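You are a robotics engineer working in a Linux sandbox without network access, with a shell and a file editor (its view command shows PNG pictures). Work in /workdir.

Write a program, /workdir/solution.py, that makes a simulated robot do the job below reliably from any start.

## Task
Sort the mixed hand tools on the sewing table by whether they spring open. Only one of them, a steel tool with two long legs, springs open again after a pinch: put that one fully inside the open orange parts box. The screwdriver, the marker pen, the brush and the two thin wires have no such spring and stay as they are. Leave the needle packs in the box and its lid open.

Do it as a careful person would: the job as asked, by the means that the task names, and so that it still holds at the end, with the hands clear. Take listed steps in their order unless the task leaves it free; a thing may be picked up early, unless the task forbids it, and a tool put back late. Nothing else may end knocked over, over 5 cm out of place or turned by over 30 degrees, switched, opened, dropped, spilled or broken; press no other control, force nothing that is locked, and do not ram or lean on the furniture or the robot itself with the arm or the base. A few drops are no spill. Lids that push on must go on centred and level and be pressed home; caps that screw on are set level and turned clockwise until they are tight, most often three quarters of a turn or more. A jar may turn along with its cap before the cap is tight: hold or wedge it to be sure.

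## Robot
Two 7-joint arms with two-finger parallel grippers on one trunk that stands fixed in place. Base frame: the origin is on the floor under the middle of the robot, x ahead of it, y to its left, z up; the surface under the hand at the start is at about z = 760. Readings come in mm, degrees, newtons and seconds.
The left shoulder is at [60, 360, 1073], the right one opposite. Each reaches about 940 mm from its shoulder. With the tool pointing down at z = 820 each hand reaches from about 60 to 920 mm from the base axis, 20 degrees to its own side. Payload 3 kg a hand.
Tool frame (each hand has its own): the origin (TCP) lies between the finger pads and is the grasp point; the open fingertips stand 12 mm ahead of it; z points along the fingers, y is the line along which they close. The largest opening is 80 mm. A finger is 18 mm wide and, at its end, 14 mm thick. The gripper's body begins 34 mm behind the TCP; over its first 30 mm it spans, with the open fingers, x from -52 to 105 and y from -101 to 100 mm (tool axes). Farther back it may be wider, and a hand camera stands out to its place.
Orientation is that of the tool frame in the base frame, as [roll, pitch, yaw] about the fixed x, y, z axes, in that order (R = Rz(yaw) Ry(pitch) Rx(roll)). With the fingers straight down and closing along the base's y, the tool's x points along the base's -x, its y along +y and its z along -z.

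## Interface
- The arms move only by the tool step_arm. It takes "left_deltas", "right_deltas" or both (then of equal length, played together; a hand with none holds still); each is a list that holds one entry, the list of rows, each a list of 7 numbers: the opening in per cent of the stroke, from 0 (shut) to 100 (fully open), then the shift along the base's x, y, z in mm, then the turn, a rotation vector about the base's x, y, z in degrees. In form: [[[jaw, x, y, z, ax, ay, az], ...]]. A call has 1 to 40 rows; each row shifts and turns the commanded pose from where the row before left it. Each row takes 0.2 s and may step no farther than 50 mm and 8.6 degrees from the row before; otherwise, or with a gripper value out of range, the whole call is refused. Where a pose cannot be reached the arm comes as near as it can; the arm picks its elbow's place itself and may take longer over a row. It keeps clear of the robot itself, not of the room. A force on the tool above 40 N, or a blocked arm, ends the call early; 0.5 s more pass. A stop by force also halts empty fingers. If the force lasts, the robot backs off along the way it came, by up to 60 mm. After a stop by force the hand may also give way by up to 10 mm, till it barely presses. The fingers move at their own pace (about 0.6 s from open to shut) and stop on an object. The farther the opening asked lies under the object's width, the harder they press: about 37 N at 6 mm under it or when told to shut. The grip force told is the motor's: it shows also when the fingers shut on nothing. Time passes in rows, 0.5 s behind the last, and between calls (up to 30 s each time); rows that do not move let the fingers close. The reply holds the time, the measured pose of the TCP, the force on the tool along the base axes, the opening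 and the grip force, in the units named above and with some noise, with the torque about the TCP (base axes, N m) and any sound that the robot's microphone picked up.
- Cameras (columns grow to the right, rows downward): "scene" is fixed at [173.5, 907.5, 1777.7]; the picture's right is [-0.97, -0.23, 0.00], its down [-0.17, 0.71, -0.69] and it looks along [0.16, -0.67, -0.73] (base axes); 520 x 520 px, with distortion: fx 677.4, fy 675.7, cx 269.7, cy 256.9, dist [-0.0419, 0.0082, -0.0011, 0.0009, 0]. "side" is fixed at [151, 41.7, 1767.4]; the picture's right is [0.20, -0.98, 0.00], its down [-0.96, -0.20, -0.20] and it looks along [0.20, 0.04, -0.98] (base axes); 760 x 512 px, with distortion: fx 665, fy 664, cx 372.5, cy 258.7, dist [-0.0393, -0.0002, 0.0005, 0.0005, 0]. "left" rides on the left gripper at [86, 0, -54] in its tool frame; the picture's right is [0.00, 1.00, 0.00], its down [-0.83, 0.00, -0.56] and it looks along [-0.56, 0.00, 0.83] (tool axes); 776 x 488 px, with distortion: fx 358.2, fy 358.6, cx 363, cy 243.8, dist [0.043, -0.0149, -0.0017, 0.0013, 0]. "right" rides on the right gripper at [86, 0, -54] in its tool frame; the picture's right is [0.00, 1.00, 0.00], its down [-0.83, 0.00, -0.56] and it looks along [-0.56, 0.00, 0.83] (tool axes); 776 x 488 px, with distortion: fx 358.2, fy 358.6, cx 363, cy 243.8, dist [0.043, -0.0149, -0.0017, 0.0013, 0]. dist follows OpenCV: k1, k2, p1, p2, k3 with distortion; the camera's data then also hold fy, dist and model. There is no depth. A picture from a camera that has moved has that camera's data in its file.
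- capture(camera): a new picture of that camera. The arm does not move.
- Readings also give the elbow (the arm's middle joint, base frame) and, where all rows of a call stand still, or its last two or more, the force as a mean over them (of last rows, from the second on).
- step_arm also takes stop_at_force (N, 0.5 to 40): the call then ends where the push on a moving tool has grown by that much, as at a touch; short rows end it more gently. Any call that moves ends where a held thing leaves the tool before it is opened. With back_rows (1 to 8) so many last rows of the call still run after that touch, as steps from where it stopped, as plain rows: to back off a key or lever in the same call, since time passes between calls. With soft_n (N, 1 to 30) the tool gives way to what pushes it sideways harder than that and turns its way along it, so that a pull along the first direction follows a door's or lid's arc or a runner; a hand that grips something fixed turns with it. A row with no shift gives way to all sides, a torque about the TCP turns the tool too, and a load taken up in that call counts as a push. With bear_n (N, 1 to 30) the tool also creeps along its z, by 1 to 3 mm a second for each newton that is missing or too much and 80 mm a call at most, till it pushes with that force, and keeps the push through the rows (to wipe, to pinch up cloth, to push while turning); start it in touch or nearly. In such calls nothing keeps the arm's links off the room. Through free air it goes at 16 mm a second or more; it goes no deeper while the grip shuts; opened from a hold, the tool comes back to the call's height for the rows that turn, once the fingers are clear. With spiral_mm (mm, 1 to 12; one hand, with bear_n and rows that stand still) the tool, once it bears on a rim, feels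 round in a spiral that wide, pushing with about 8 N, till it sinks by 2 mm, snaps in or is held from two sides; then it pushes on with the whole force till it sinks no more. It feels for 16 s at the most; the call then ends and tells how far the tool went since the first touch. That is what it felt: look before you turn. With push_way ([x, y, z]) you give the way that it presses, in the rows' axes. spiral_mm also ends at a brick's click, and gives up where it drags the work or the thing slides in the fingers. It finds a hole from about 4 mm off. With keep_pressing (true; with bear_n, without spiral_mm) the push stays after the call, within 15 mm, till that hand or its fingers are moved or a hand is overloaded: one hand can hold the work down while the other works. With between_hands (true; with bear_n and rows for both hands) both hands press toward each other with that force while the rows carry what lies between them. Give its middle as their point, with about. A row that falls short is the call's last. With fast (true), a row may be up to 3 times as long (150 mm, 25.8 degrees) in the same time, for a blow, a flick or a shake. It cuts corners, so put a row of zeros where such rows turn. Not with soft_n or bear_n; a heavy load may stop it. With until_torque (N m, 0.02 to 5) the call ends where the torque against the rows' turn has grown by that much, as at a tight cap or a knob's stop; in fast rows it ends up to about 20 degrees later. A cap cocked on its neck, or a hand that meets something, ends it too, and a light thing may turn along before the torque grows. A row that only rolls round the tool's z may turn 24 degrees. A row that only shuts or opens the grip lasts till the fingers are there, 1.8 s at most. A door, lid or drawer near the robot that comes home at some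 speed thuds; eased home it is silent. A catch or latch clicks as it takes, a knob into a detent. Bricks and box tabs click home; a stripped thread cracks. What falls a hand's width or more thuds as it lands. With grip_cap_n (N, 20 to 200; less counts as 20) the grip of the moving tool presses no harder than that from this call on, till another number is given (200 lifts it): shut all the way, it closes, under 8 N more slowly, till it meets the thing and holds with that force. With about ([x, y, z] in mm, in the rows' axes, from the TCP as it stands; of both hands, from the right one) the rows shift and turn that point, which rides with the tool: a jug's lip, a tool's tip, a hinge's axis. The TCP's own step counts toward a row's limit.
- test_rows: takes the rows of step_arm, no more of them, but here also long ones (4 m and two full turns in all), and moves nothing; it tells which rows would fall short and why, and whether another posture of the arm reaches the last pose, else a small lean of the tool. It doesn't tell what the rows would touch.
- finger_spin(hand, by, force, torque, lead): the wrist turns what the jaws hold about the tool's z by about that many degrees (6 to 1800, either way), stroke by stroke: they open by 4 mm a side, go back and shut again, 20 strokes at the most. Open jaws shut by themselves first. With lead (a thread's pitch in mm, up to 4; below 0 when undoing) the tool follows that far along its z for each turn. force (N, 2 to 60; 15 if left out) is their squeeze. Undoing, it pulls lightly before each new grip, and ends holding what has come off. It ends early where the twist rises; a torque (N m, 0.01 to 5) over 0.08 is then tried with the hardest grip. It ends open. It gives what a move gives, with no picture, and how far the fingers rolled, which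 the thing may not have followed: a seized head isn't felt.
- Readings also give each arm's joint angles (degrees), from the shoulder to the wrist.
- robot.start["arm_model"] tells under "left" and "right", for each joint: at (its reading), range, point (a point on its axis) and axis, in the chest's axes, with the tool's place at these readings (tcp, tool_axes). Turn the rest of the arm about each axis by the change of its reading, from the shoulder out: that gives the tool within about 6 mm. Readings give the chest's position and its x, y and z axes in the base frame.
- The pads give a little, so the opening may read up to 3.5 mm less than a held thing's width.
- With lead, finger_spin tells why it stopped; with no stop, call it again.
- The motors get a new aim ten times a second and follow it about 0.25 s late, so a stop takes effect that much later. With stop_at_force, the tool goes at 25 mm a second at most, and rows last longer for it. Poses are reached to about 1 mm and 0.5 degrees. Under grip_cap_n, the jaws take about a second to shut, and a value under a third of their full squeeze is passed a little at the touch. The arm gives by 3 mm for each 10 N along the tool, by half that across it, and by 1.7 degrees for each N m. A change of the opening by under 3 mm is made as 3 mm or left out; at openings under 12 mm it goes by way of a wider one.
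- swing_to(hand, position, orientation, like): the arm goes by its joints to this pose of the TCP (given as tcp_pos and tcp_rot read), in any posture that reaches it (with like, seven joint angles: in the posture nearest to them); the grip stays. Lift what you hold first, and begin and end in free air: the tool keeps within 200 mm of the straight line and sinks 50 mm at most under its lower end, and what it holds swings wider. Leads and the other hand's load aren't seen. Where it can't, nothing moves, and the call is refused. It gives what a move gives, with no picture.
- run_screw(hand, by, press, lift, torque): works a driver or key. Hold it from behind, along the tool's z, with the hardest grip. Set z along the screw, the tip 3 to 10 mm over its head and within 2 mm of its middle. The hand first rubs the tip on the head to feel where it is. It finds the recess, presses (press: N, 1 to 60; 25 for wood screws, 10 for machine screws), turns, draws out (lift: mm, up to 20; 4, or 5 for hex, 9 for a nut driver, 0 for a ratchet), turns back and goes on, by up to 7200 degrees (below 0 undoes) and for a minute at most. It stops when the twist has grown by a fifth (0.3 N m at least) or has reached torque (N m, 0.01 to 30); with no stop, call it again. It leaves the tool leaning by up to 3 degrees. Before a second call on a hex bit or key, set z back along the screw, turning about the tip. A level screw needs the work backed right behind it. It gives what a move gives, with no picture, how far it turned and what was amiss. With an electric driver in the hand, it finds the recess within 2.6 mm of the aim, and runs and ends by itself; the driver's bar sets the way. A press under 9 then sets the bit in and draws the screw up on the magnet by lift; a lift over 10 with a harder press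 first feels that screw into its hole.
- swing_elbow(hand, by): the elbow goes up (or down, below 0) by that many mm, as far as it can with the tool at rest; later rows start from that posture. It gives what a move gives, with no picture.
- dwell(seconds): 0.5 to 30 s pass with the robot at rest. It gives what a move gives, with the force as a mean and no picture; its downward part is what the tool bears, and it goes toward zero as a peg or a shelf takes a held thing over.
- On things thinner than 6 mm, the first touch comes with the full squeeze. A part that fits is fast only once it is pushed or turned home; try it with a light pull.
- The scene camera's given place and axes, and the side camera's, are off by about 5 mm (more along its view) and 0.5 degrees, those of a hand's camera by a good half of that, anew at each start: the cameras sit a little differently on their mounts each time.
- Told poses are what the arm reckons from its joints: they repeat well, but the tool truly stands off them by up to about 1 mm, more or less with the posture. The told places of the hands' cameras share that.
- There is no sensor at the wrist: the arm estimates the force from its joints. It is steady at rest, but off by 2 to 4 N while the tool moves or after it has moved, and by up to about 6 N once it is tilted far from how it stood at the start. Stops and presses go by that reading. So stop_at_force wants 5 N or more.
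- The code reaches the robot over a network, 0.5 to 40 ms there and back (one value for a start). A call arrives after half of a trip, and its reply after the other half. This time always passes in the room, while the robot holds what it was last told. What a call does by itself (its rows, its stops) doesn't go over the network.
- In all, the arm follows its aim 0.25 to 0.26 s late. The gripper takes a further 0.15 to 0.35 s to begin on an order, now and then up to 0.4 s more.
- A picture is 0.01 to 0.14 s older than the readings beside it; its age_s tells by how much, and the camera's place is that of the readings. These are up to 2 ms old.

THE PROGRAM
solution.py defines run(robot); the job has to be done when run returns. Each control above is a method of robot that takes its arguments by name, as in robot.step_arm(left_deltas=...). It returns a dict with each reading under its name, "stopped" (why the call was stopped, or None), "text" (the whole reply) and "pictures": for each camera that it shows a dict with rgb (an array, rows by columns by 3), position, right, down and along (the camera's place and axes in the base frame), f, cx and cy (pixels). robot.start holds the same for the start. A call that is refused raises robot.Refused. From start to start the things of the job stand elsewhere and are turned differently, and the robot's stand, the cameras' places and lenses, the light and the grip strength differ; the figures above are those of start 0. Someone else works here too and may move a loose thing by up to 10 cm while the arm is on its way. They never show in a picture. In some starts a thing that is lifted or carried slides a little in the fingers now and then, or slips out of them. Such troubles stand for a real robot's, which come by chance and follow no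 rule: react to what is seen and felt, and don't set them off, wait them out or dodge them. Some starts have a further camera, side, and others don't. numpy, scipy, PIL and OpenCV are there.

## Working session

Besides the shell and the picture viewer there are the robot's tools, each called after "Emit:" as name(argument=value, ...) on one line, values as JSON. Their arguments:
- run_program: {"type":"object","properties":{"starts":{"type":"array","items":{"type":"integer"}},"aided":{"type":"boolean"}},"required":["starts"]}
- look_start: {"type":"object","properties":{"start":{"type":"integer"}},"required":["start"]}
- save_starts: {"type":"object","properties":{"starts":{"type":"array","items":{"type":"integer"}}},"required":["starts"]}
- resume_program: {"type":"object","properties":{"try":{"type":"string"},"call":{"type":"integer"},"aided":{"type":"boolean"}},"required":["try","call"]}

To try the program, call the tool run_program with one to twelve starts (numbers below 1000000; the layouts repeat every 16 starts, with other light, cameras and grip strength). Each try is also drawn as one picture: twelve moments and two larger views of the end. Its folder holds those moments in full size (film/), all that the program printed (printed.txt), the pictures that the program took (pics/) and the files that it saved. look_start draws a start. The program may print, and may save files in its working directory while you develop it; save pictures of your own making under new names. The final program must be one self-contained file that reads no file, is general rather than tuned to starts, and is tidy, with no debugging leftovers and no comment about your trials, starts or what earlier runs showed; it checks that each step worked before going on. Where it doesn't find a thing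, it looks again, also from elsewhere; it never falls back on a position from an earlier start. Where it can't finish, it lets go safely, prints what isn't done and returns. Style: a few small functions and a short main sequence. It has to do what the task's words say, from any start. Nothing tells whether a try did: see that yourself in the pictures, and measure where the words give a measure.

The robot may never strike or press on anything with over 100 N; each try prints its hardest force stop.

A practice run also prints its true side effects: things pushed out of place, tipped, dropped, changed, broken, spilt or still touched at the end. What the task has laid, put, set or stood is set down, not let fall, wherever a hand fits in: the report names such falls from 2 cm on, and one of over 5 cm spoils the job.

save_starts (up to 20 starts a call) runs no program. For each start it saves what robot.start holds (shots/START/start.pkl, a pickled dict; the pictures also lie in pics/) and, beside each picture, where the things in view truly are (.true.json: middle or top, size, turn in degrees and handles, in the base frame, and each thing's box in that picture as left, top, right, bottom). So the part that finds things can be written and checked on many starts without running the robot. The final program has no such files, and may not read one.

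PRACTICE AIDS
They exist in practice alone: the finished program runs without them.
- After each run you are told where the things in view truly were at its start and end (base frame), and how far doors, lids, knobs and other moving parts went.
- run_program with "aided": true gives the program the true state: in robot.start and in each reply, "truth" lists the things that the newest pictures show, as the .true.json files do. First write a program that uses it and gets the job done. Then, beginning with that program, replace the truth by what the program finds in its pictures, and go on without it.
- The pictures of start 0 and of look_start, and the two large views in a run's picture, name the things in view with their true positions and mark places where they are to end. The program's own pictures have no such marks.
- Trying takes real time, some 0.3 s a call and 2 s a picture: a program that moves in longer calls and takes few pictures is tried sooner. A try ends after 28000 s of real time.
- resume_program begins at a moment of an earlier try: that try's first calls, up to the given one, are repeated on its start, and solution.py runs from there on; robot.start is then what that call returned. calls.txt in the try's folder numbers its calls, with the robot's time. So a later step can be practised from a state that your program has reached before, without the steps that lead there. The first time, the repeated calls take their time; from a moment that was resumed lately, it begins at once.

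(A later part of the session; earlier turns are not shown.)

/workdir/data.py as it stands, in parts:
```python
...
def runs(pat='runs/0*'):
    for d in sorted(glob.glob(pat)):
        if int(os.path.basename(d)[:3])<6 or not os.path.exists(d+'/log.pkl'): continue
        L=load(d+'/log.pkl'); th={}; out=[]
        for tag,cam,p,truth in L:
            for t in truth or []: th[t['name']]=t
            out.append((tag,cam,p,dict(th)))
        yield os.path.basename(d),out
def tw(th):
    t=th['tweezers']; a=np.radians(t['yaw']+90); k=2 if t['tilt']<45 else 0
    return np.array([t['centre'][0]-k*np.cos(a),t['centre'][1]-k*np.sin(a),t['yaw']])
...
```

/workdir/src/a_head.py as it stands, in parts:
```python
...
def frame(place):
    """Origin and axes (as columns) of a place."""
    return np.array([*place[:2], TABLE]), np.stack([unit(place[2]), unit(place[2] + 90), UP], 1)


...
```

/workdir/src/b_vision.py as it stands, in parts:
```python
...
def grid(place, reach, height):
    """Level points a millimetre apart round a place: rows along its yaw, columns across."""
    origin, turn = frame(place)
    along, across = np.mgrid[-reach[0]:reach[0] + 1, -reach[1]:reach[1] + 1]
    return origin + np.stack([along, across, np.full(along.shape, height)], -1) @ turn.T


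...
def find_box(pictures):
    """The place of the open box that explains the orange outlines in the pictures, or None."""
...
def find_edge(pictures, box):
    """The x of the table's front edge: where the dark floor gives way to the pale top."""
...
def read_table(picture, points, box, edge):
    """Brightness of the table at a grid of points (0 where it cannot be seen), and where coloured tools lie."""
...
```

```bash
cd /workdir && cat data.py vis.py sheet.py brief.py util.py layouts.py mc1.py; ls runs; nproc
```

```text
import glob,pickle,cv2,numpy as np,json,os
from sheet import load
def runs(pat='runs/0*'):
    for d in sorted(glob.glob(pat)):
        if int(os.path.basename(d)[:3])<6 or not os.path.exists(d+'/log.pkl'): continue
        L=load(d+'/log.pkl'); th={}; out=[]
        for tag,cam,p,truth in L:
            for t in truth or []: th[t['name']]=t
            out.append((tag,cam,p,dict(th)))
        yield os.path.basename(d),out
def tw(th):
    t=th['tweezers']; a=np.radians(t['yaw']+90); k=2 if t['tilt']<45 else 0
    return np.array([t['centre'][0]-k*np.cos(a),t['centre'][1]-k*np.sin(a),t['yaw']])
def bx(th):
    b=th['parts box']; return np.array([*b['centre'][:2],b['yaw']])
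def shots():
    for d in sorted(glob.glob('shots/*'),key=lambda d:int(d[6:])):
        s=pickle.load(open(d+'/start.pkl','rb')); th={}
        for f in glob.glob(d+'/pics/*.true.json'):
            j=json.load(open(f))
            for t in (j if isinstance(j,list) else j['things']): th[t['name']]=t
        yield d,[('start',cam,p,th) for cam,p in s['pictures'].items()]
exec(open('/workdir/src/a_head.py').read()+open('/workdir/src/b_vision.py').read())
np.set_printoptions(suppress=True,precision=1,linewidth=200)
import sys,pickle,cv2,numpy as np
def load(path):
    L=pickle.load(open(path,'rb')); out=[]
    for tag,cam,p,truth in L:
        p=dict(p); p['rgb']=cv2.imdecode(p['rgb'],1); out.append((tag,cam,p,truth))
    return out
if __name__=='__main__':
    L=load(sys.argv[1]+'/log.pkl'); idx=[int(a) for a in sys.argv[3:]] or range(len(L))
    ims=[]
    for i in idx:
        tag,cam,p,t=L[i]; im=cv2.resize(p['rgb'][:,:,::-1],(582,366),interpolation=cv2.INTER_AREA).copy()
        cv2.putText(im,f"{i} {tag} {cam}",(5,20),0,0.6,(0,0,255),2); ims.append(im)
    while len(ims)%3: ims.append(ims[0]*0)
    cv2.imwrite(sys.argv[2],np.vstack([np.hstack(ims[i:i+3]) for i in range(0,len(ims),3)]))
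import sys,re
for d in sys.argv[1:]:
    print('==',d)
    for l in open(d+'/out.txt'):
        l=l.strip().replace('np.float64','').replace('array','')
        if l.startswith(('fixed','survey left')): continue
        l=re.sub(r'(\.\d)\d+',r'\1',l); l=re.sub(r'\.0\b','',l); l=re.sub(r'\s+',' ',l)
        l=l.replace('Plan(','').replace('score=','s').replace('margin=','m').replace('hand=','').replace('pose=','').replace('opening=','o').replace('grip=','').replace('shift=None)','')
        print(l)
import numpy as np, cv2, pickle
from scipy.spatial.transform import Rotation as Rot
def project(pic,P):
    d=np.asarray(P,float)-pic['position']
    z=np.maximum(d@pic['along'],1e-3); x=d@pic['right']/z; y=d@pic['down']/z
    k1,k2,p1,p2,k3=pic.get('dist',np.zeros(5)); r=x*x+y*y
    g=1+r*(k1+r*(k2+r*k3))
    u=x*g+2*p1*x*y+p2*(r+2*x*x); v=y*g+p1*(r+2*y*y)+2*p2*x*y
    return np.stack([pic['cx']+pic['f']*u,pic['cy']+pic.get('fy',pic['f'])*v],-1)
def pose(r,h): return np.array(r[h+'_tcp_pos']), Rot.from_euler('xyz',r[h+'_tcp_rot'],degrees=True).as_matrix()
# (tweezers x,y,yaw), (box x,y,yaw), stand dx, dy
L=[((409,-123,-83),(468,230,59),0,0),((672,-110,-4),(523,73,-85),50,-100),((601,103,-169),(507,287,170),0,-50),((425,-23,-171),(483,203,-104),0,-50),
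((535,-83,4),(561,78,-123),50,-50),((660,-88,170),(554,210,68),50,-50),((572,17,-28),(498,198,-2),0,0),((587,-101,175),(533,58,-114),50,-100),
((465,-199,-82),(548,50,-102),50,-100),((589,-157,176),(438,96,92),0,-50),((409,-80,-86),(446,153,-111),0,-50),((416,-7,139),(460,277,-159),0,0),
((628,-51,-93),(550,174,3),0,0),((574,-117,-176),(507,139,118),0,-100),((622,-101,-23),(507,191,-168),0,-100),((627,-137,-159),(543,116,80),50,-100)]
import time,sys
exec(open('src/a_head.py').read()+open('src/c_plan.py').read())
from layouts import L
np.set_printoptions(suppress=True,precision=0)
class S:
    def __init__(s,box,dx,dy):
        s.box=np.array(box,float); s.edge=380+dx
        segs=[((450,-217),(450,-83),10),((550,-152),(612,-152),6),((508,-241),(652,-293),8),((688,-176),(688,-176),20)]
        s.c=[(np.array(a)+(dx,dy)+(np.array(b)-a)*t,r) for a,b,r in segs for t in np.linspace(0,1,20)]
        s.C=np.array([c for c,r in s.c]); s.R=np.array([r for c,r in s.c])
    def room(s,P): return max(0,(np.linalg.norm(P[:,None,:2]-s.C,axis=2)-s.R).min())
def show(p): return None if p is None else f"s{p.score:.0f} m{p.margin:.0f} {p.hand} {p.pose} {p.grip and tuple(round(float(g)) for g in p.grip)} {p.shift}"
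def hands_for(sc):
    rel={h:plan_release(h,sc.box,Grip(110,14)) for h in SIDE}
    return rel,{h:3*min(r.margin-9,0) for h,r in rel.items()}
if __name__=='__main__':
  for i,(tw,box,dx,dy) in enumerate(L):
    sc=S(box,dx,dy); t=time.time(); rel,hands=hands_for(sc); t1=time.time()
    tw=np.array(tw,float); p=plan_pinch(sc,tw,hands); t2=time.time()
    print(i,{h:(round(r.margin),int(r.pose[4])) for h,r in rel.items()},show(p),f'{t1-t:.1f} {t2-t1:.1f}')
    if p.score<8:
        s=plan_slide(sc,tw,hands); print('    slide',show(s),f'{time.time()-t2:.1f}')
        if s: print('    then',show(plan_pinch(sc,tw+s.shift,hands)))
002_start0
003_start13
004_start5
005_start21
006_start7
006_start9
007_start32
007_start33
007_start34
007_start35
007_start36
007_start37
007_start38
007_start40
007_start42
007_start43
007_start44
007_start46
008_start33
008_start46
010_start33
2
```

```bash
cd /workdir && cat t_tw.py t_look.py t_in.py t_box.py; cat shots/0/pics/000_scene.true.json | head -c 3000
```

```text
from vis import *
from data import *
import time,sys
from layouts import L as LL
def prep(p,o=80): p['opening']=o; return p
def err(pl,T): return np.r_[(pl-T)[:2]@np.stack([unit(T[2]),unit(T[2]+90)],1)[:2],wrap(pl[2]-T[2],180)]
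for name,L in runs(sys.argv[1] if len(sys.argv)>1 else 'runs/0*'):
    n=int(name[9:]); dx=LL[n%16][2]
    sv=[e for e in L if e[0]=='survey']
    for i in range(0,len(sv),2):
        P=[prep(e[2]) for e in sv[i:i+2]]; box=find_box(P); edge=find_edge(P,box); T=tw(sv[i+1][3]); s=f"{name[4:]} e{edge-380-dx:.0f}"
        t=time.time(); c=np.array([edge+170,-50,0.]); pts=grid(c,(220,450),4); V=[read_table(p,pts,box,edge) for p in P]
        sc,pl=best_bar(dark_band,V,c,400,np.arange(0,180,4)); t=time.time()-t
        loc=(pts-frame(T)[0])@frame(T)[1]; keep=~((abs(loc[...,0])<80)&(abs(loc[...,1])<22))
        s2,p2=best_bar(dark_band,[v*keep[...,None] for v in V],c,400,np.arange(0,180,4))
        print(s+f" | {sc:.0f} {err(pl,T)} 2nd {s2:.0f} {(p2-(dx,LL[n%16][3],0)).round()} {t:.0f}s")
from vis import *
import vis
from data import *
import sys,pickle
from layouts import L as LL
def err(pl,T): return np.r_[(pl-T)[:2]@np.stack([unit(T[2]),unit(T[2]+90)],1)[:2],wrap(pl[2]-T[2],180)]
def off(p):
    g=cv2.GaussianBlur(np.log(p['rgb'].mean(2)+20).astype(np.float32),(0,0),1.2)
    top=int(p['cy']+0.3*p['f']); e=cv2.Sobel(g,-1,1,0)[top:]; e=np.sqrt(np.minimum(abs(e),0.5)); e-=cv2.blur(e,(31,1))
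    c=int(p['cx']); S=np.arange(-40,41)
    sc=[(e[:,c+s-300:c+s][:,::-1]*e[:,c+s+1:c+s+301]).sum() for s in S]
    return (c+S[np.argmax(sc)]-p['cx'])/p['f']*75
rng=np.random.default_rng(0); D=[]
for name,L in runs():
    n=int(name[9:]); edge=LL[n%16][2]+371
    for k,(tag,cam,p,th) in enumerate(L):
        if tag!='look': continue
        p.setdefault('opening',22); p['position']=p['position']-off(p)*p['right']; T=tw(th); g=T+rng.normal(0,1,3)*(5,5,2)
        pts=grid(g,(140,70),5); V=[read_table(p,pts,bx(th),edge)]
        vis_len=(read_table(p,grid(T,(68,0),5),bx(th),edge)[...,0]>0).sum()
        if vis_len<60: continue
        sc,pl=best_bar(dark_band,V,g,30,range(-12,13,2))
        D.append((name[4:],k,th['tweezers']['tilt'],vis_len,sc,err(pl,T),pl,T,[read_table(p,grid(pl,(130,45),6),bx(th),edge)]))
def rep(E): E=abs(np.array(E)); return f"rms {np.sqrt((E**2).mean(0))} max {E.max(0)}"
print(len(D),'coarse',rep([d[5] for d in D]),'scores',np.sort([round(d[4]) for d in D])[:12])
for vis.K0,vis.K1 in ((2,.003),(2,.001),(3,.002),(2,.006),(4,.004)):
    F=[best_bar(sharp_edges,d[8],d[6],25,np.arange(-5,5.1,1)) for d in D]; E=[err(f[1],d[7]) for f,d in zip(F,D)]
    print(vis.K0,vis.K1,rep(E),np.sort([round(f[0]) for f in F])[:8])
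    if (vis.K0,vis.K1)==(2,.003):
        for d,e,f in zip(D,E,F):
            if abs(e[0])>7 or abs(e[1])>2.5 or abs(e[2])>3 or d[4]<40: print('  ',d[:4],round(d[4]),d[5],e,round(f[0]))
from vis import *
from data import *
exec(open('src/c_plan.py').read())
print('reach at stretch',720-posture('left',np.array([638,-126,885,334,14.]))[3])
pos=[];neg=[];mm={'look':[],'box':[]};sh=[]
for name,L in runs('runs/00*'):
    sv=[e[2] for e in L if e[0]=='survey'][:2]
    for p in sv: p['opening']=80
    box=find_box(sv); neg+=[round(shows_in_box(p,box)) for p in sv]
    for k,(tag,cam,p,th) in enumerate(L):
        if tag=='check': p['opening']=80; pos.append(round(shows_in_box(p,box)))
        if tag in mm: mm[tag].append((round(100*box_mismatch(p,box)),name[9:],k))
        if tag=='box': sh.append([round(100*min(box_mismatch(p,box+d*unit(a)) for a in range(0,360,30))) for d in (15,25,40,80)])
print(pos); print(neg)
for t in mm: print(t,sorted(mm[t])[::-1][:8])
print(np.array(sh).T)
from vis import *
from data import *
import time
V=[]
for name,L in runs():
    sv=[e for e in L if e[0]=='survey'][:2]; b=bx(sv[1][3]); t=time.time()
    f=find_box([e[2] for e in sv]); d=f-b; d[2]=wrap(d[2]); m=np.concatenate([box_miss(f,e[2]['position'],orange_outline(e[2])) for e in sv])
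    s=f"{name[4:]} {d} {np.mean(abs(m)<7):.2f} {np.mean(abs(m)<3):.2f}"
    print(s,end=' | ')
    V+=[(e[2]['position'],orange_outline(e[2]),bx(e[3])) for e in L if e[0] in('survey','check')]
import vis
def res(q):
    vis.BOX=np.array(q[:3]); vis.LID_LENGTH=q[3]; vis.LID_LEAN=q[4]
    return np.concatenate([box_miss(b+np.r_[(q[5]*unit(b[2])+q[6]*unit(b[2]+90))[:2],0],e,l) for e,l,b in V])
f=least_squares(res,[102.5,72.5,72,148,25,0,0],loss='cauchy',f_scale=3); print(f.x,np.median(abs(f.fun)),np.median(abs(res([102.5,72.5,72,148,25,0,0]))))
{"time_s": 0.0, "things": [{"name": "tweezers", "centre": [409.0, -123.0, 764.0], "size": [137.0, 7.0, 8.0], "yaw": -83.0, "tilt": 0, "foot_top_z": [760.0, 768.0], "box": [269, 207, 274, 251]}, {"name": "parts box", "centre": [468.0, 230.0, 796.0], "size": [205.0, 145.0, 72.0], "yaw": 59.0, "tilt": 0, "foot_top_z": [760.0, 832.0], "box": [121, 277, 264, 411]}, {"name": "machine thread", "centre": [858.0, -285.0, 1065.0], "corners": [[887.0, -376.0, 1145.0], [828.0, -193.0, 987.0], [828.0, -193.0, 987.0], [887.0, -376.0, 1145.0]], "top_z": 1145.0}, {"name": "lower looper tension knob", "centre": [808.0, -195.0, 937.0], "handles": [[799.0, -195.0, 937.0]], "moves": "turns", "axis": [1.0, 0.0, 0.0], "pivot": [810.0, -195.0, 937.0], "now": 0.0, "shut_open": [-120.0, 120.0]}, {"name": "parts box lid", "centre": [379.0, 284.0, 901.0], "handles": [[379.0, 342.0, 967.0]], "moves": "turns", "axis": [-0.52, -0.86, 0.0], "pivot": [406.0, 267.0, 833.0], "now": 115.0, "shut_open": [0.0, 115.0], "box": [175, 287, 292, 390]}, {"name": "upper looper tension knob", "centre": [808.0, -163.0, 937.0], "handles": [[799.0, -163.0, 937.0]], "moves": "turns", "axis": [1.0, 0.0, 0.0], "pivot": [810.0, -163.0, 937.0], "now": 0.0, "shut_open": [-120.0, 120.0]},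 {"name": "right needle tension knob", "centre": [808.0, -131.0, 937.0], "handles": [[799.0, -131.0, 937.0]], "moves": "turns", "axis": [1.0, 0.0, 0.0], "pivot": [810.0, -131.0, 937.0], "now": 0.0, "shut_open": [-120.0, 120.0]}, {"name": "needle magnet", "centre": [854.0, -265.0, 988.0], "size": [37.0, 32.0, 12.0], "yaw": -70.0, "tilt": 0, "foot_top_z": [982.0, 994.0]}, {"name": "lamp head", "centre": [802.0, -22.0, 1086.0], "moves": "turns", "axis": [-0.75, 0.66, 0.0], "pivot": [842.0, -59.0, 1085.0], "now": 0.0, "shut_open": [-50.0, 50.0], "box": [33, 86, 67, 118]}, {"name": "left needle tension knob", "centre": [808.0, -99.0, 937.0], "handles": [[799.0, -99.0, 937.0]], "moves": "turns", "axis": [1.0, 0.0, 0.0], "pivot": [810.0, -99.0, 937.0], "now": 0.0, "shut_open": [-120.0, 120.0], "box": [71, 136, 76, 149]}, {"name": "machine thread", "centre": [892.0, -257.0, 1065.0], "corners": [[955.0, -352.0, 1146.0], [828.0, -161.0, 987.0], [828.0, -161.0, 987.0], [955.0, -352.0, 1146.0]], "top_z": 1146.0}, {"name": "lamp neck", "centre": [897.0, -132.0, 1052.0], "handles": [[871.0, -84.0, 1078.0]], "moves": "turns", "axis": [0.0, 0.0, 1.0], "pivot": [922.0, -207.0, 1012.0], "now": 0.0, "shut_open": [-25.0, 70.0], "box": [26, 74, 50, 90]}, {"name": "machine thread", "centre": [930.0, -197.0, 1075.0], "corners": [[1030.0, -264.0, 1165.0], [828.0, -129.0, 987.0], [828.0, -129.0, 987.0], [1030.0, -264.0, 1165.0]], "top_z": 1165.0, "box": [-1, 2, 64, 99]}, {"name": "lamp button", "centre": [917.0, -253.0, 1009.0], "moves": "slides", "axis": [0.0, 0.0, -1.0], "now": -0.0, "shut_open": [0.0, 2.0], "box": [54, 65, 61, 69]}, {"name": "looper cover", "centre": [817.0, -134.0, 845.0], "handles": [[804.0, -168.0, 889.0]], "moves": "t
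```

View /workdir/start0/pics/000_side.png

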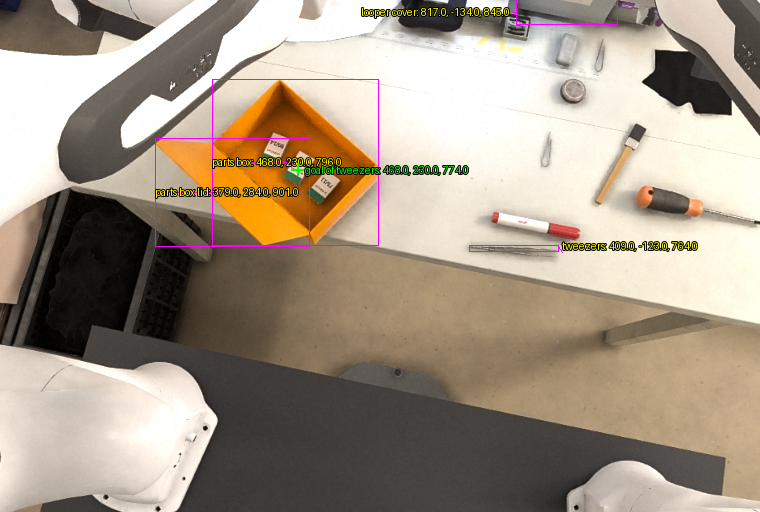

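View /workdir/start0/pics/000_scene.png

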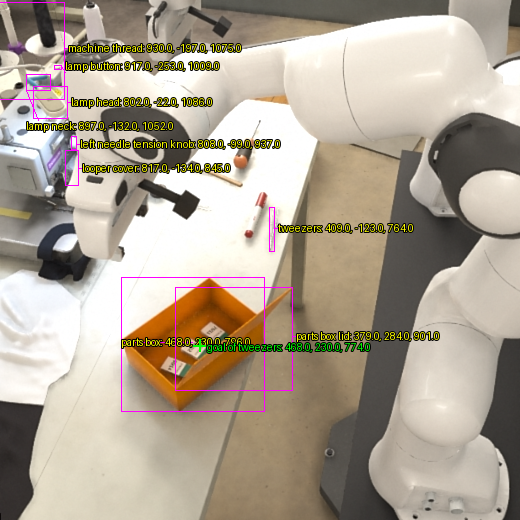

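```bash
cd /workdir && python brief.py runs/007_start3[2-6] | cut -c1-200 | head -120; grep -h touch runs/00[678]*/out.txt | head -60
```

```text
== runs/007_start32
survey right [409, -123, 764] -83 0 [760, 768] box [468, 230, 796] 59
plan s25, m(34.2), 'right', ([401.5, -78.7, 773.6, 97. , 14. ]), o22, Grip(long=110.5, tilt=14), 
look right [409, -123, 764] -83 0 [760, 768] box [468, 230, 796] 59
plan s28, m(34.2), 'right', ([401.5, -78.7, 773.6, 97. , 14. ]), o22, Grip(long=110.5, tilt=14), 
look right [397, -149, 764] -77 0 [760, 768] box [468, 230, 796] 59
look right [397, -149, 764] -77 0 [760, 768] box [468, 230, 796] 59
plan s28, m(28.6), 'right', ([ 385. , -105.7, 773.6, 103. , 14. ]), o22, Grip(long=110.5, tilt=14), 
look right [397, -149, 764] -77 0 [760, 768] box [468, 230, 796] 59
plan s28, m(28.6), 'right', ([ 385. , -105.7, 773.6, 103. , 14. ]), o22, Grip(long=110.5, tilt=14), 
look right [397, -149, 764] -77 0 [760, 768] box [468, 230, 796] 59
touch [0.7 0.6 0.8 0.2 0. ]
width 1.9
lifted right [395, -140, 803] -79 0 [799, 807] box [468, 230, 796] 59
release s(10.3), m(10.6), 'right', ([498. , 229.5, 802. , 374. , 0. ]), o14, Grip(long=110.5, tilt=14), 
travel True 1.6
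box right [457, 219, 871] -168 13 [852, 890] box [468, 230, 796] 59
release s(10.3), m(10.6), 'right', ([498. , 229.5, 802. , 374. , 0. ]), o14, Grip(long=110.5, tilt=14), 
down True [-0.5 0.8 -0.1 -0.2 0.1]
down right [457, 220, 780] -168 13 [762, 799] box [468, 230, 796] 59
check right [458, 218, 775] -167 0 [771, 779] box [468, 230, 796] 59
== runs/007_start33
survey right [672, -110, 764] -4 0 [760, 768] box [523, 73, 796] -85
plan s(16.3), m(21.9), 'right', ([ 713.8, -114.9, 772. , 356. , 0. ]), o22, Grip(long=110.5, tilt=0), 
look right [672, -110, 764] -4 0 [760, 768] box [523, 73, 796] -85
plan s(19.3), m(21.9), 'right', ([ 713.8, -114.9, 772. , 356. , 0. ]), o22, Grip(long=110.5, tilt=0), 
look right [615, -114, 764] 1 0 [760, 768] box [523, 73, 796] -85
look right [572, -117, 764] 5 0 [760, 768] box [523, 73, 796] -85
plan s(10.4), m(13.4), 'right', ([ 616.6, -116.6, 773.6, 335. , 14. ]), o35.5, Grip(long=110.5, tilt=14), 
look right [572, -117, 764] 5 0 [760, 768] box [523, 73, 796] -85
plan s(10.4), m(13.4), 'right', ([ 616.6, -116.6, 773.6, 335. , 14. ]), o35.5, Grip(long=110.5, tilt=14), 
look right [572, -117, 764] 5 0 [760, 768] box [523, 73, 796] -85
touch [-0. 0.8 0.4 -0.4 -0.1]
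width 0
lifted right [574, -93, 764] -26 0 [760, 768] box [523, 73, 796] -85
survey right [574, -93, 764] -26 0 [760, 768] box [523, 73, 796] -85
plan s(11.6), m(11.6), 'left', ([ 613.5, -114.5, 773.6, 334. , 14. ]), o22, Grip(long=110.5, tilt=14), 
look left [574, -93, 764] -26 0 [760, 768] box [523, 73, 796] -85
plan s(14.6), m(11.6), 'left', ([ 613.5, -114.5, 773.6, 334. , 14. ]), o22, Grip(long=110.5, tilt=14), 
look left [574, -93, 764] -26 0 [760, 768] box [523, 73, 796] -85
touch [ 0.2 -0.3 0.6 0. 0.2]
width 3.9
lifted left [582, -100, 803] -28 0 [799, 807] box [523, 73, 796] -85
release s(10.3), m(10.6), 'left', ([493.2, 115.6, 802. , 140. , 0. ]), o14, Grip(long=110.5, tilt=14), 
travel False 3.9
box left [597, -106, 875] -27 0 [871, 879] box [523, 73, 796] -85
release s(10.3), m(10.6), 'left', ([493.2, 115.6, 802. , 140. , 0. ]), o14, Grip(long=110.5, tilt=14), 
travel True 3.6
box left [524, 88, 870] 137 16 [847, 892] box [523, 73, 796] -85
release s(10.3), m(10.6), 'left', ([493.2, 115.6, 802. , 140. , 0. ]), o14, Grip(long=110.5, tilt=14), 
down True [ 0.3 -0.3 0.2 -0.4 -0.2]
down left [526, 88, 782] 137 12 [764, 801] box [523, 73, 796] -85
check left [519, 82, 773] 145 90 [765, 781] box [523, 73, 796] -85
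== runs/007_start34
survey right [601, 103, 764] -169 0 [760, 768] box [507, 287, 796] 170
plan s(36.7), m(20.5), 'right', ([580.3, 104.4, 781.7, 71. , -15. ]), o0, None, shift=([ -0., -80., 0.]))
look right [601, 103, 764] -169 0 [760, 768] box [507, 287, 796] 170
plan s(39.7), m(20.5), 'right', ([580.3, 104.4, 781.7, 71. , -15. ]), o0, None, shift=([ -0., -80., 0.]))
look right [601, 103, 764] -169 0 [760, 768] box [507, 287, 796] 170
touch [ 0.7 0.1 0.2 -0.3 0. ]
look right [595, 47, 762] -158 90 [755, 769] box [507, 287, 796] 170
plan s(21.8), m(24.6), 'right', ([554.1, 32.2, 772.9, 217. , 7. ]), o28.7, Grip(long=110.5, tilt=7), 
look right [595, 47, 762] -158 90 [755, 769] box [507, 287, 796] 170
plan s(21.8), m(24.6), 'right', ([554.1, 32.2, 772.9, 217. , 7. ]), o28.7, Grip(long=110.5, tilt=7), 
look right [595, 47, 762] -158 90 [755, 769] box [507, 287, 796] 170
touch [0.2 0.1 0.3 0. 0.2]
width 3.5
lifted right [586, 55, 801] -144 90 [795, 807] box [507, 287, 796] 170
release s(9.2), m(10.6), 'right', ([467.2, 320.4, 802. , 485. , 0. ]), o14, Grip(long=110.5, tilt=7), 
travel True 3.5
box right [493, 287, 878] 124 90 [862, 893] box [507, 287, 796] 170
release s(9.2), m(10.6), 'right', ([467.2, 320.4, 802. , 485. , 0. ]), o14, Grip(long=110.5, tilt=7), 
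down True [ 1.4 -1.1 1.4 0.1 0.1]
down right [493, 284, 788] 124 90 [773, 803] box [507, 287, 796] 170
check right [492, 284, 773] 122 90 [765, 781] box [507, 287, 796] 170
== runs/007_start35
survey right [425, -23, 764] -171 0 [760, 768] box [483, 203, 796] -104
plan s(20.2), m(23.2), 'left', ([380.6, -28.8, 773.6, 204. , 14. ]), o28.7, Grip(long=110.5, tilt=14), 
look left [425, -23, 764] -171 0 [760, 768] box [483, 203, 796] -104
plan s(23.2), m(23.2), 'left', ([380.6, -28.8, 773.6, 204. , 14. ]), o28.7, Grip(long=110.5, tilt=14), 
look left [425, -23, 764] -171 0 [760, 768] box [483, 203, 796] -104
touch [ 0.5 -0.3 0. -0. 0.2]
width 3.3
lifted left [412, -16, 789] -159 22 [760, 818] box [483, 203, 796] -104
release s(10.3), m(10.6), 'left', ([454.1, 194.7, 802. , 211. , 0. ]), o14, Grip(long=110.5, tilt=14), 
travel False 0
survey right [391, 9, 762] -170 90 [755, 769] box [483, 203, 796] -104
plan s19, m(25.7), 'left', ([347.1, 1.8, 773.6, 220. , 14. ]), o35.5, Grip(long=110.5, tilt=14), 
look left [391, 9, 762] -170 90 [755, 769] box [483, 203, 796] -104
plan s22, m(25.7), 'left', ([347.1, 1.8, 773.6, 220. , 14. ]), o35.5, Grip(long=110.5, tilt=14), 
look left [391, 9, 762] -170 90 [755, 769] box [483, 203, 796] -104
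touch [ 1.2 0.3 -1.8 -0.2 0.2]
width 3.3
lifted left [375, 25, 797] -141 90 [787, 808] box [483, 203, 796] -104
release s(10.3), m(10.6), 'left', ([454.1, 194.7, 802. , 211. , 0. ]), o14, Grip(long=110.5, tilt=14), 
travel True 3.3
box left [488, 214, 866] -150 90 [836, 895] box [483, 203, 796] -104
release s(10.3), m(10.6), 'left', ([454.1, 194.7, 802. , 211. , 0. ]), o14, Grip(long=110.5, tilt=14), 
down True [-0.2 0.1 0.5 -0.2 0.2]
down left [490, 215, 782] -150 90 [759, 804] box [486, 205, 796] -104
check left [488, 217, 773] -149 90 [765, 781] box [486, 205, 796] -104
== runs/007_start36
survey right [535, -83, 764] 4 0 [760, 768] box [561, 78, 796] -123
plan s(41.1), m(24.7), 'left', ([514. , -84.8, 782.3, 244. , 25. ]), o0, None, shift=([-39. , -22.5, 0. ]))
look left [535, -83, 764] 4 0 [760, 768] box [561, 78, 796] -123
plan s(44.1), m(24.7), 'left', ([514. , -84.8, 782.3, 244. , 25. ]), o0, None, shift=([-39. , -22.5, 0. ]))
look left [535, -83, 764] 4 0 [760, 768] box [561, 78, 796] -123
touch [ 0.7 -0.8 0.9 0.3 0.3]
look left [501, -102, 764] 4 0 [760, 768] box [561, 78, 796] -123
plan s24.8, m(25.9), 'left', ([ 454.8, -107.2, 774.1, 184. , 22. ]), o22, Grip(long=110.5, tilt=22), 
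look left [501, -102, 764] 4 0 [760, 768] box [561, 78, 796] -123
plan s24.8, m(25.9), 'left', ([ 454.8, -107.2, 774.1, 184. , 22. ]), o22, Grip(long=110.5, tilt=22), 
look left [501, -102, 764] 4 0 [760, 768] box [561, 78, 796] -123
touch [ 0. -0.9 0.9 0.1 -0.1]
width 2
lifted left [486, -105, 801] 2 1 [797, 805] box [561, 78, 796] -123
release s(10.3), m(10.6), 'left', ([529.4, 79.2, 805. , 192. , 8. ]), o14, Grip(long=110.5, tilt=22), 
travel True 2
box left [558, 85, 872] 10 14 [851, 893] box [561, 78, 796] -123
release s(10.3), m(10.6), 'left', ([529.4, 79.2, 805. , 192. , 8. ]), o14, Grip(long=110.5, tilt=22), 
touch [1.1 0.4 0.6 0.1 0.1]
touch [ 0.1 -0.1  0.6 -0.2 -0.1]
touch [ 0.3  0.   0.3  0.2 -0.2]
touch [0.7 0.6 0.8 0.2 0. ]
touch [-0.   0.8  0.4 -0.4 -0.1]
touch [ 0.2 -0.3  0.6  0.   0.2]
touch [ 0.7  0.1  0.2 -0.3  0. ]
touch [0.2 0.1 0.3 0.  0.2]
touch [ 0.5 -0.3  0.  -0.   0.2]
touch [ 1.2  0.3 -1.8 -0.2  0.2]
touch [ 0.7 -0.8  0.9  0.3  0.3]
touch [ 0.  -0.9  0.9  0.1 -0.1]
touch [ 0.1 -0.4  0.4 -0.  -0.1]
touch [-0.4  0.4  0.4 -0.2 -0.2]
touch [ 0.5 -0.5  0.7 -0.1  0. ]
touch [-0.3 -0.1  0.5  0.1 -0.1]
touch [ 0.4 -0.3  0.  -0.1 -0.1]
touch [ 0.3  1.3  0.  -0.2 -0.1]
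touch [ 0.1  0.5  0.2 -0.1  0.1]
touch [0.2 0.5 0.3 0.1 0.1]
touch [-0.   2.3 -2.2 -0.2  0.2]
touch [ 0.  -0.   0.4 -0.1  0.3]
touch [-0.1 -0.3  0.6 -0.  -0. ]
touch [0.9 0.1 0.2 0.4 0. ]
touch [ 0.2  0.4  0.1 -0.3  0.1]
touch [ 1.1 -0.3  0.3 -0.3 -0.1]
```

```bash
cd /workdir && cat > t_cl.py <<'EOF'
from vis import *
from data import *
ims=[]
for name,L in list(runs('runs/007*')):
    sv=[e for e in L if e[0]=='survey'][:2]
    P=[dict(e[2],opening=80) for e in sv]; box=find_box(P); edge=find_edge(P,box); T=tw(sv[1][3])
    c=np.array([edge+170,-50,0.]); pts=grid(c,(220,450),4); V=[read_table(p,pts,box,edge) for p in P]
    odd=count=0
    for b,col in map(cv2.split,V):
        seen=cv2.erode(np.uint8(b>19),np.ones((5,5)))
        b=cv2.blur(b,(3,3))
        odd=odd+seen*((b<0.85*cv2.morphologyEx(b,cv2.MORPH_CLOSE,np.ones((51,51))))|(col>0.5)); count=count+seen
    cl=(odd>0)&(odd>=count)
    cl1=odd>0
    loc=(pts-frame(T)[0])@frame(T)[1]; own=((abs(loc[...,0])<82)&(abs(loc[...,1])<20))
    g=np.maximum(V[0][...,0],V[1][...,0]); im=np.stack([g,g,g],-1).clip(0,255).astype(np.uint8)
    im[cl1]=(255,200,0); im[cl]=(0,0,255); im[cl1&own]=(0,200,0)
    ims.append(cv2.resize(im[::-1,::-1],None,fx=0.65,fy=0.65,interpolation=cv2.INTER_AREA))
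cv2.imwrite('v/a.png',np.vstack([np.hstack(ims[i:i+3]) for i in range(0,12,3)]))
EOF
python t_cl.py
```

```text
(no output)
```

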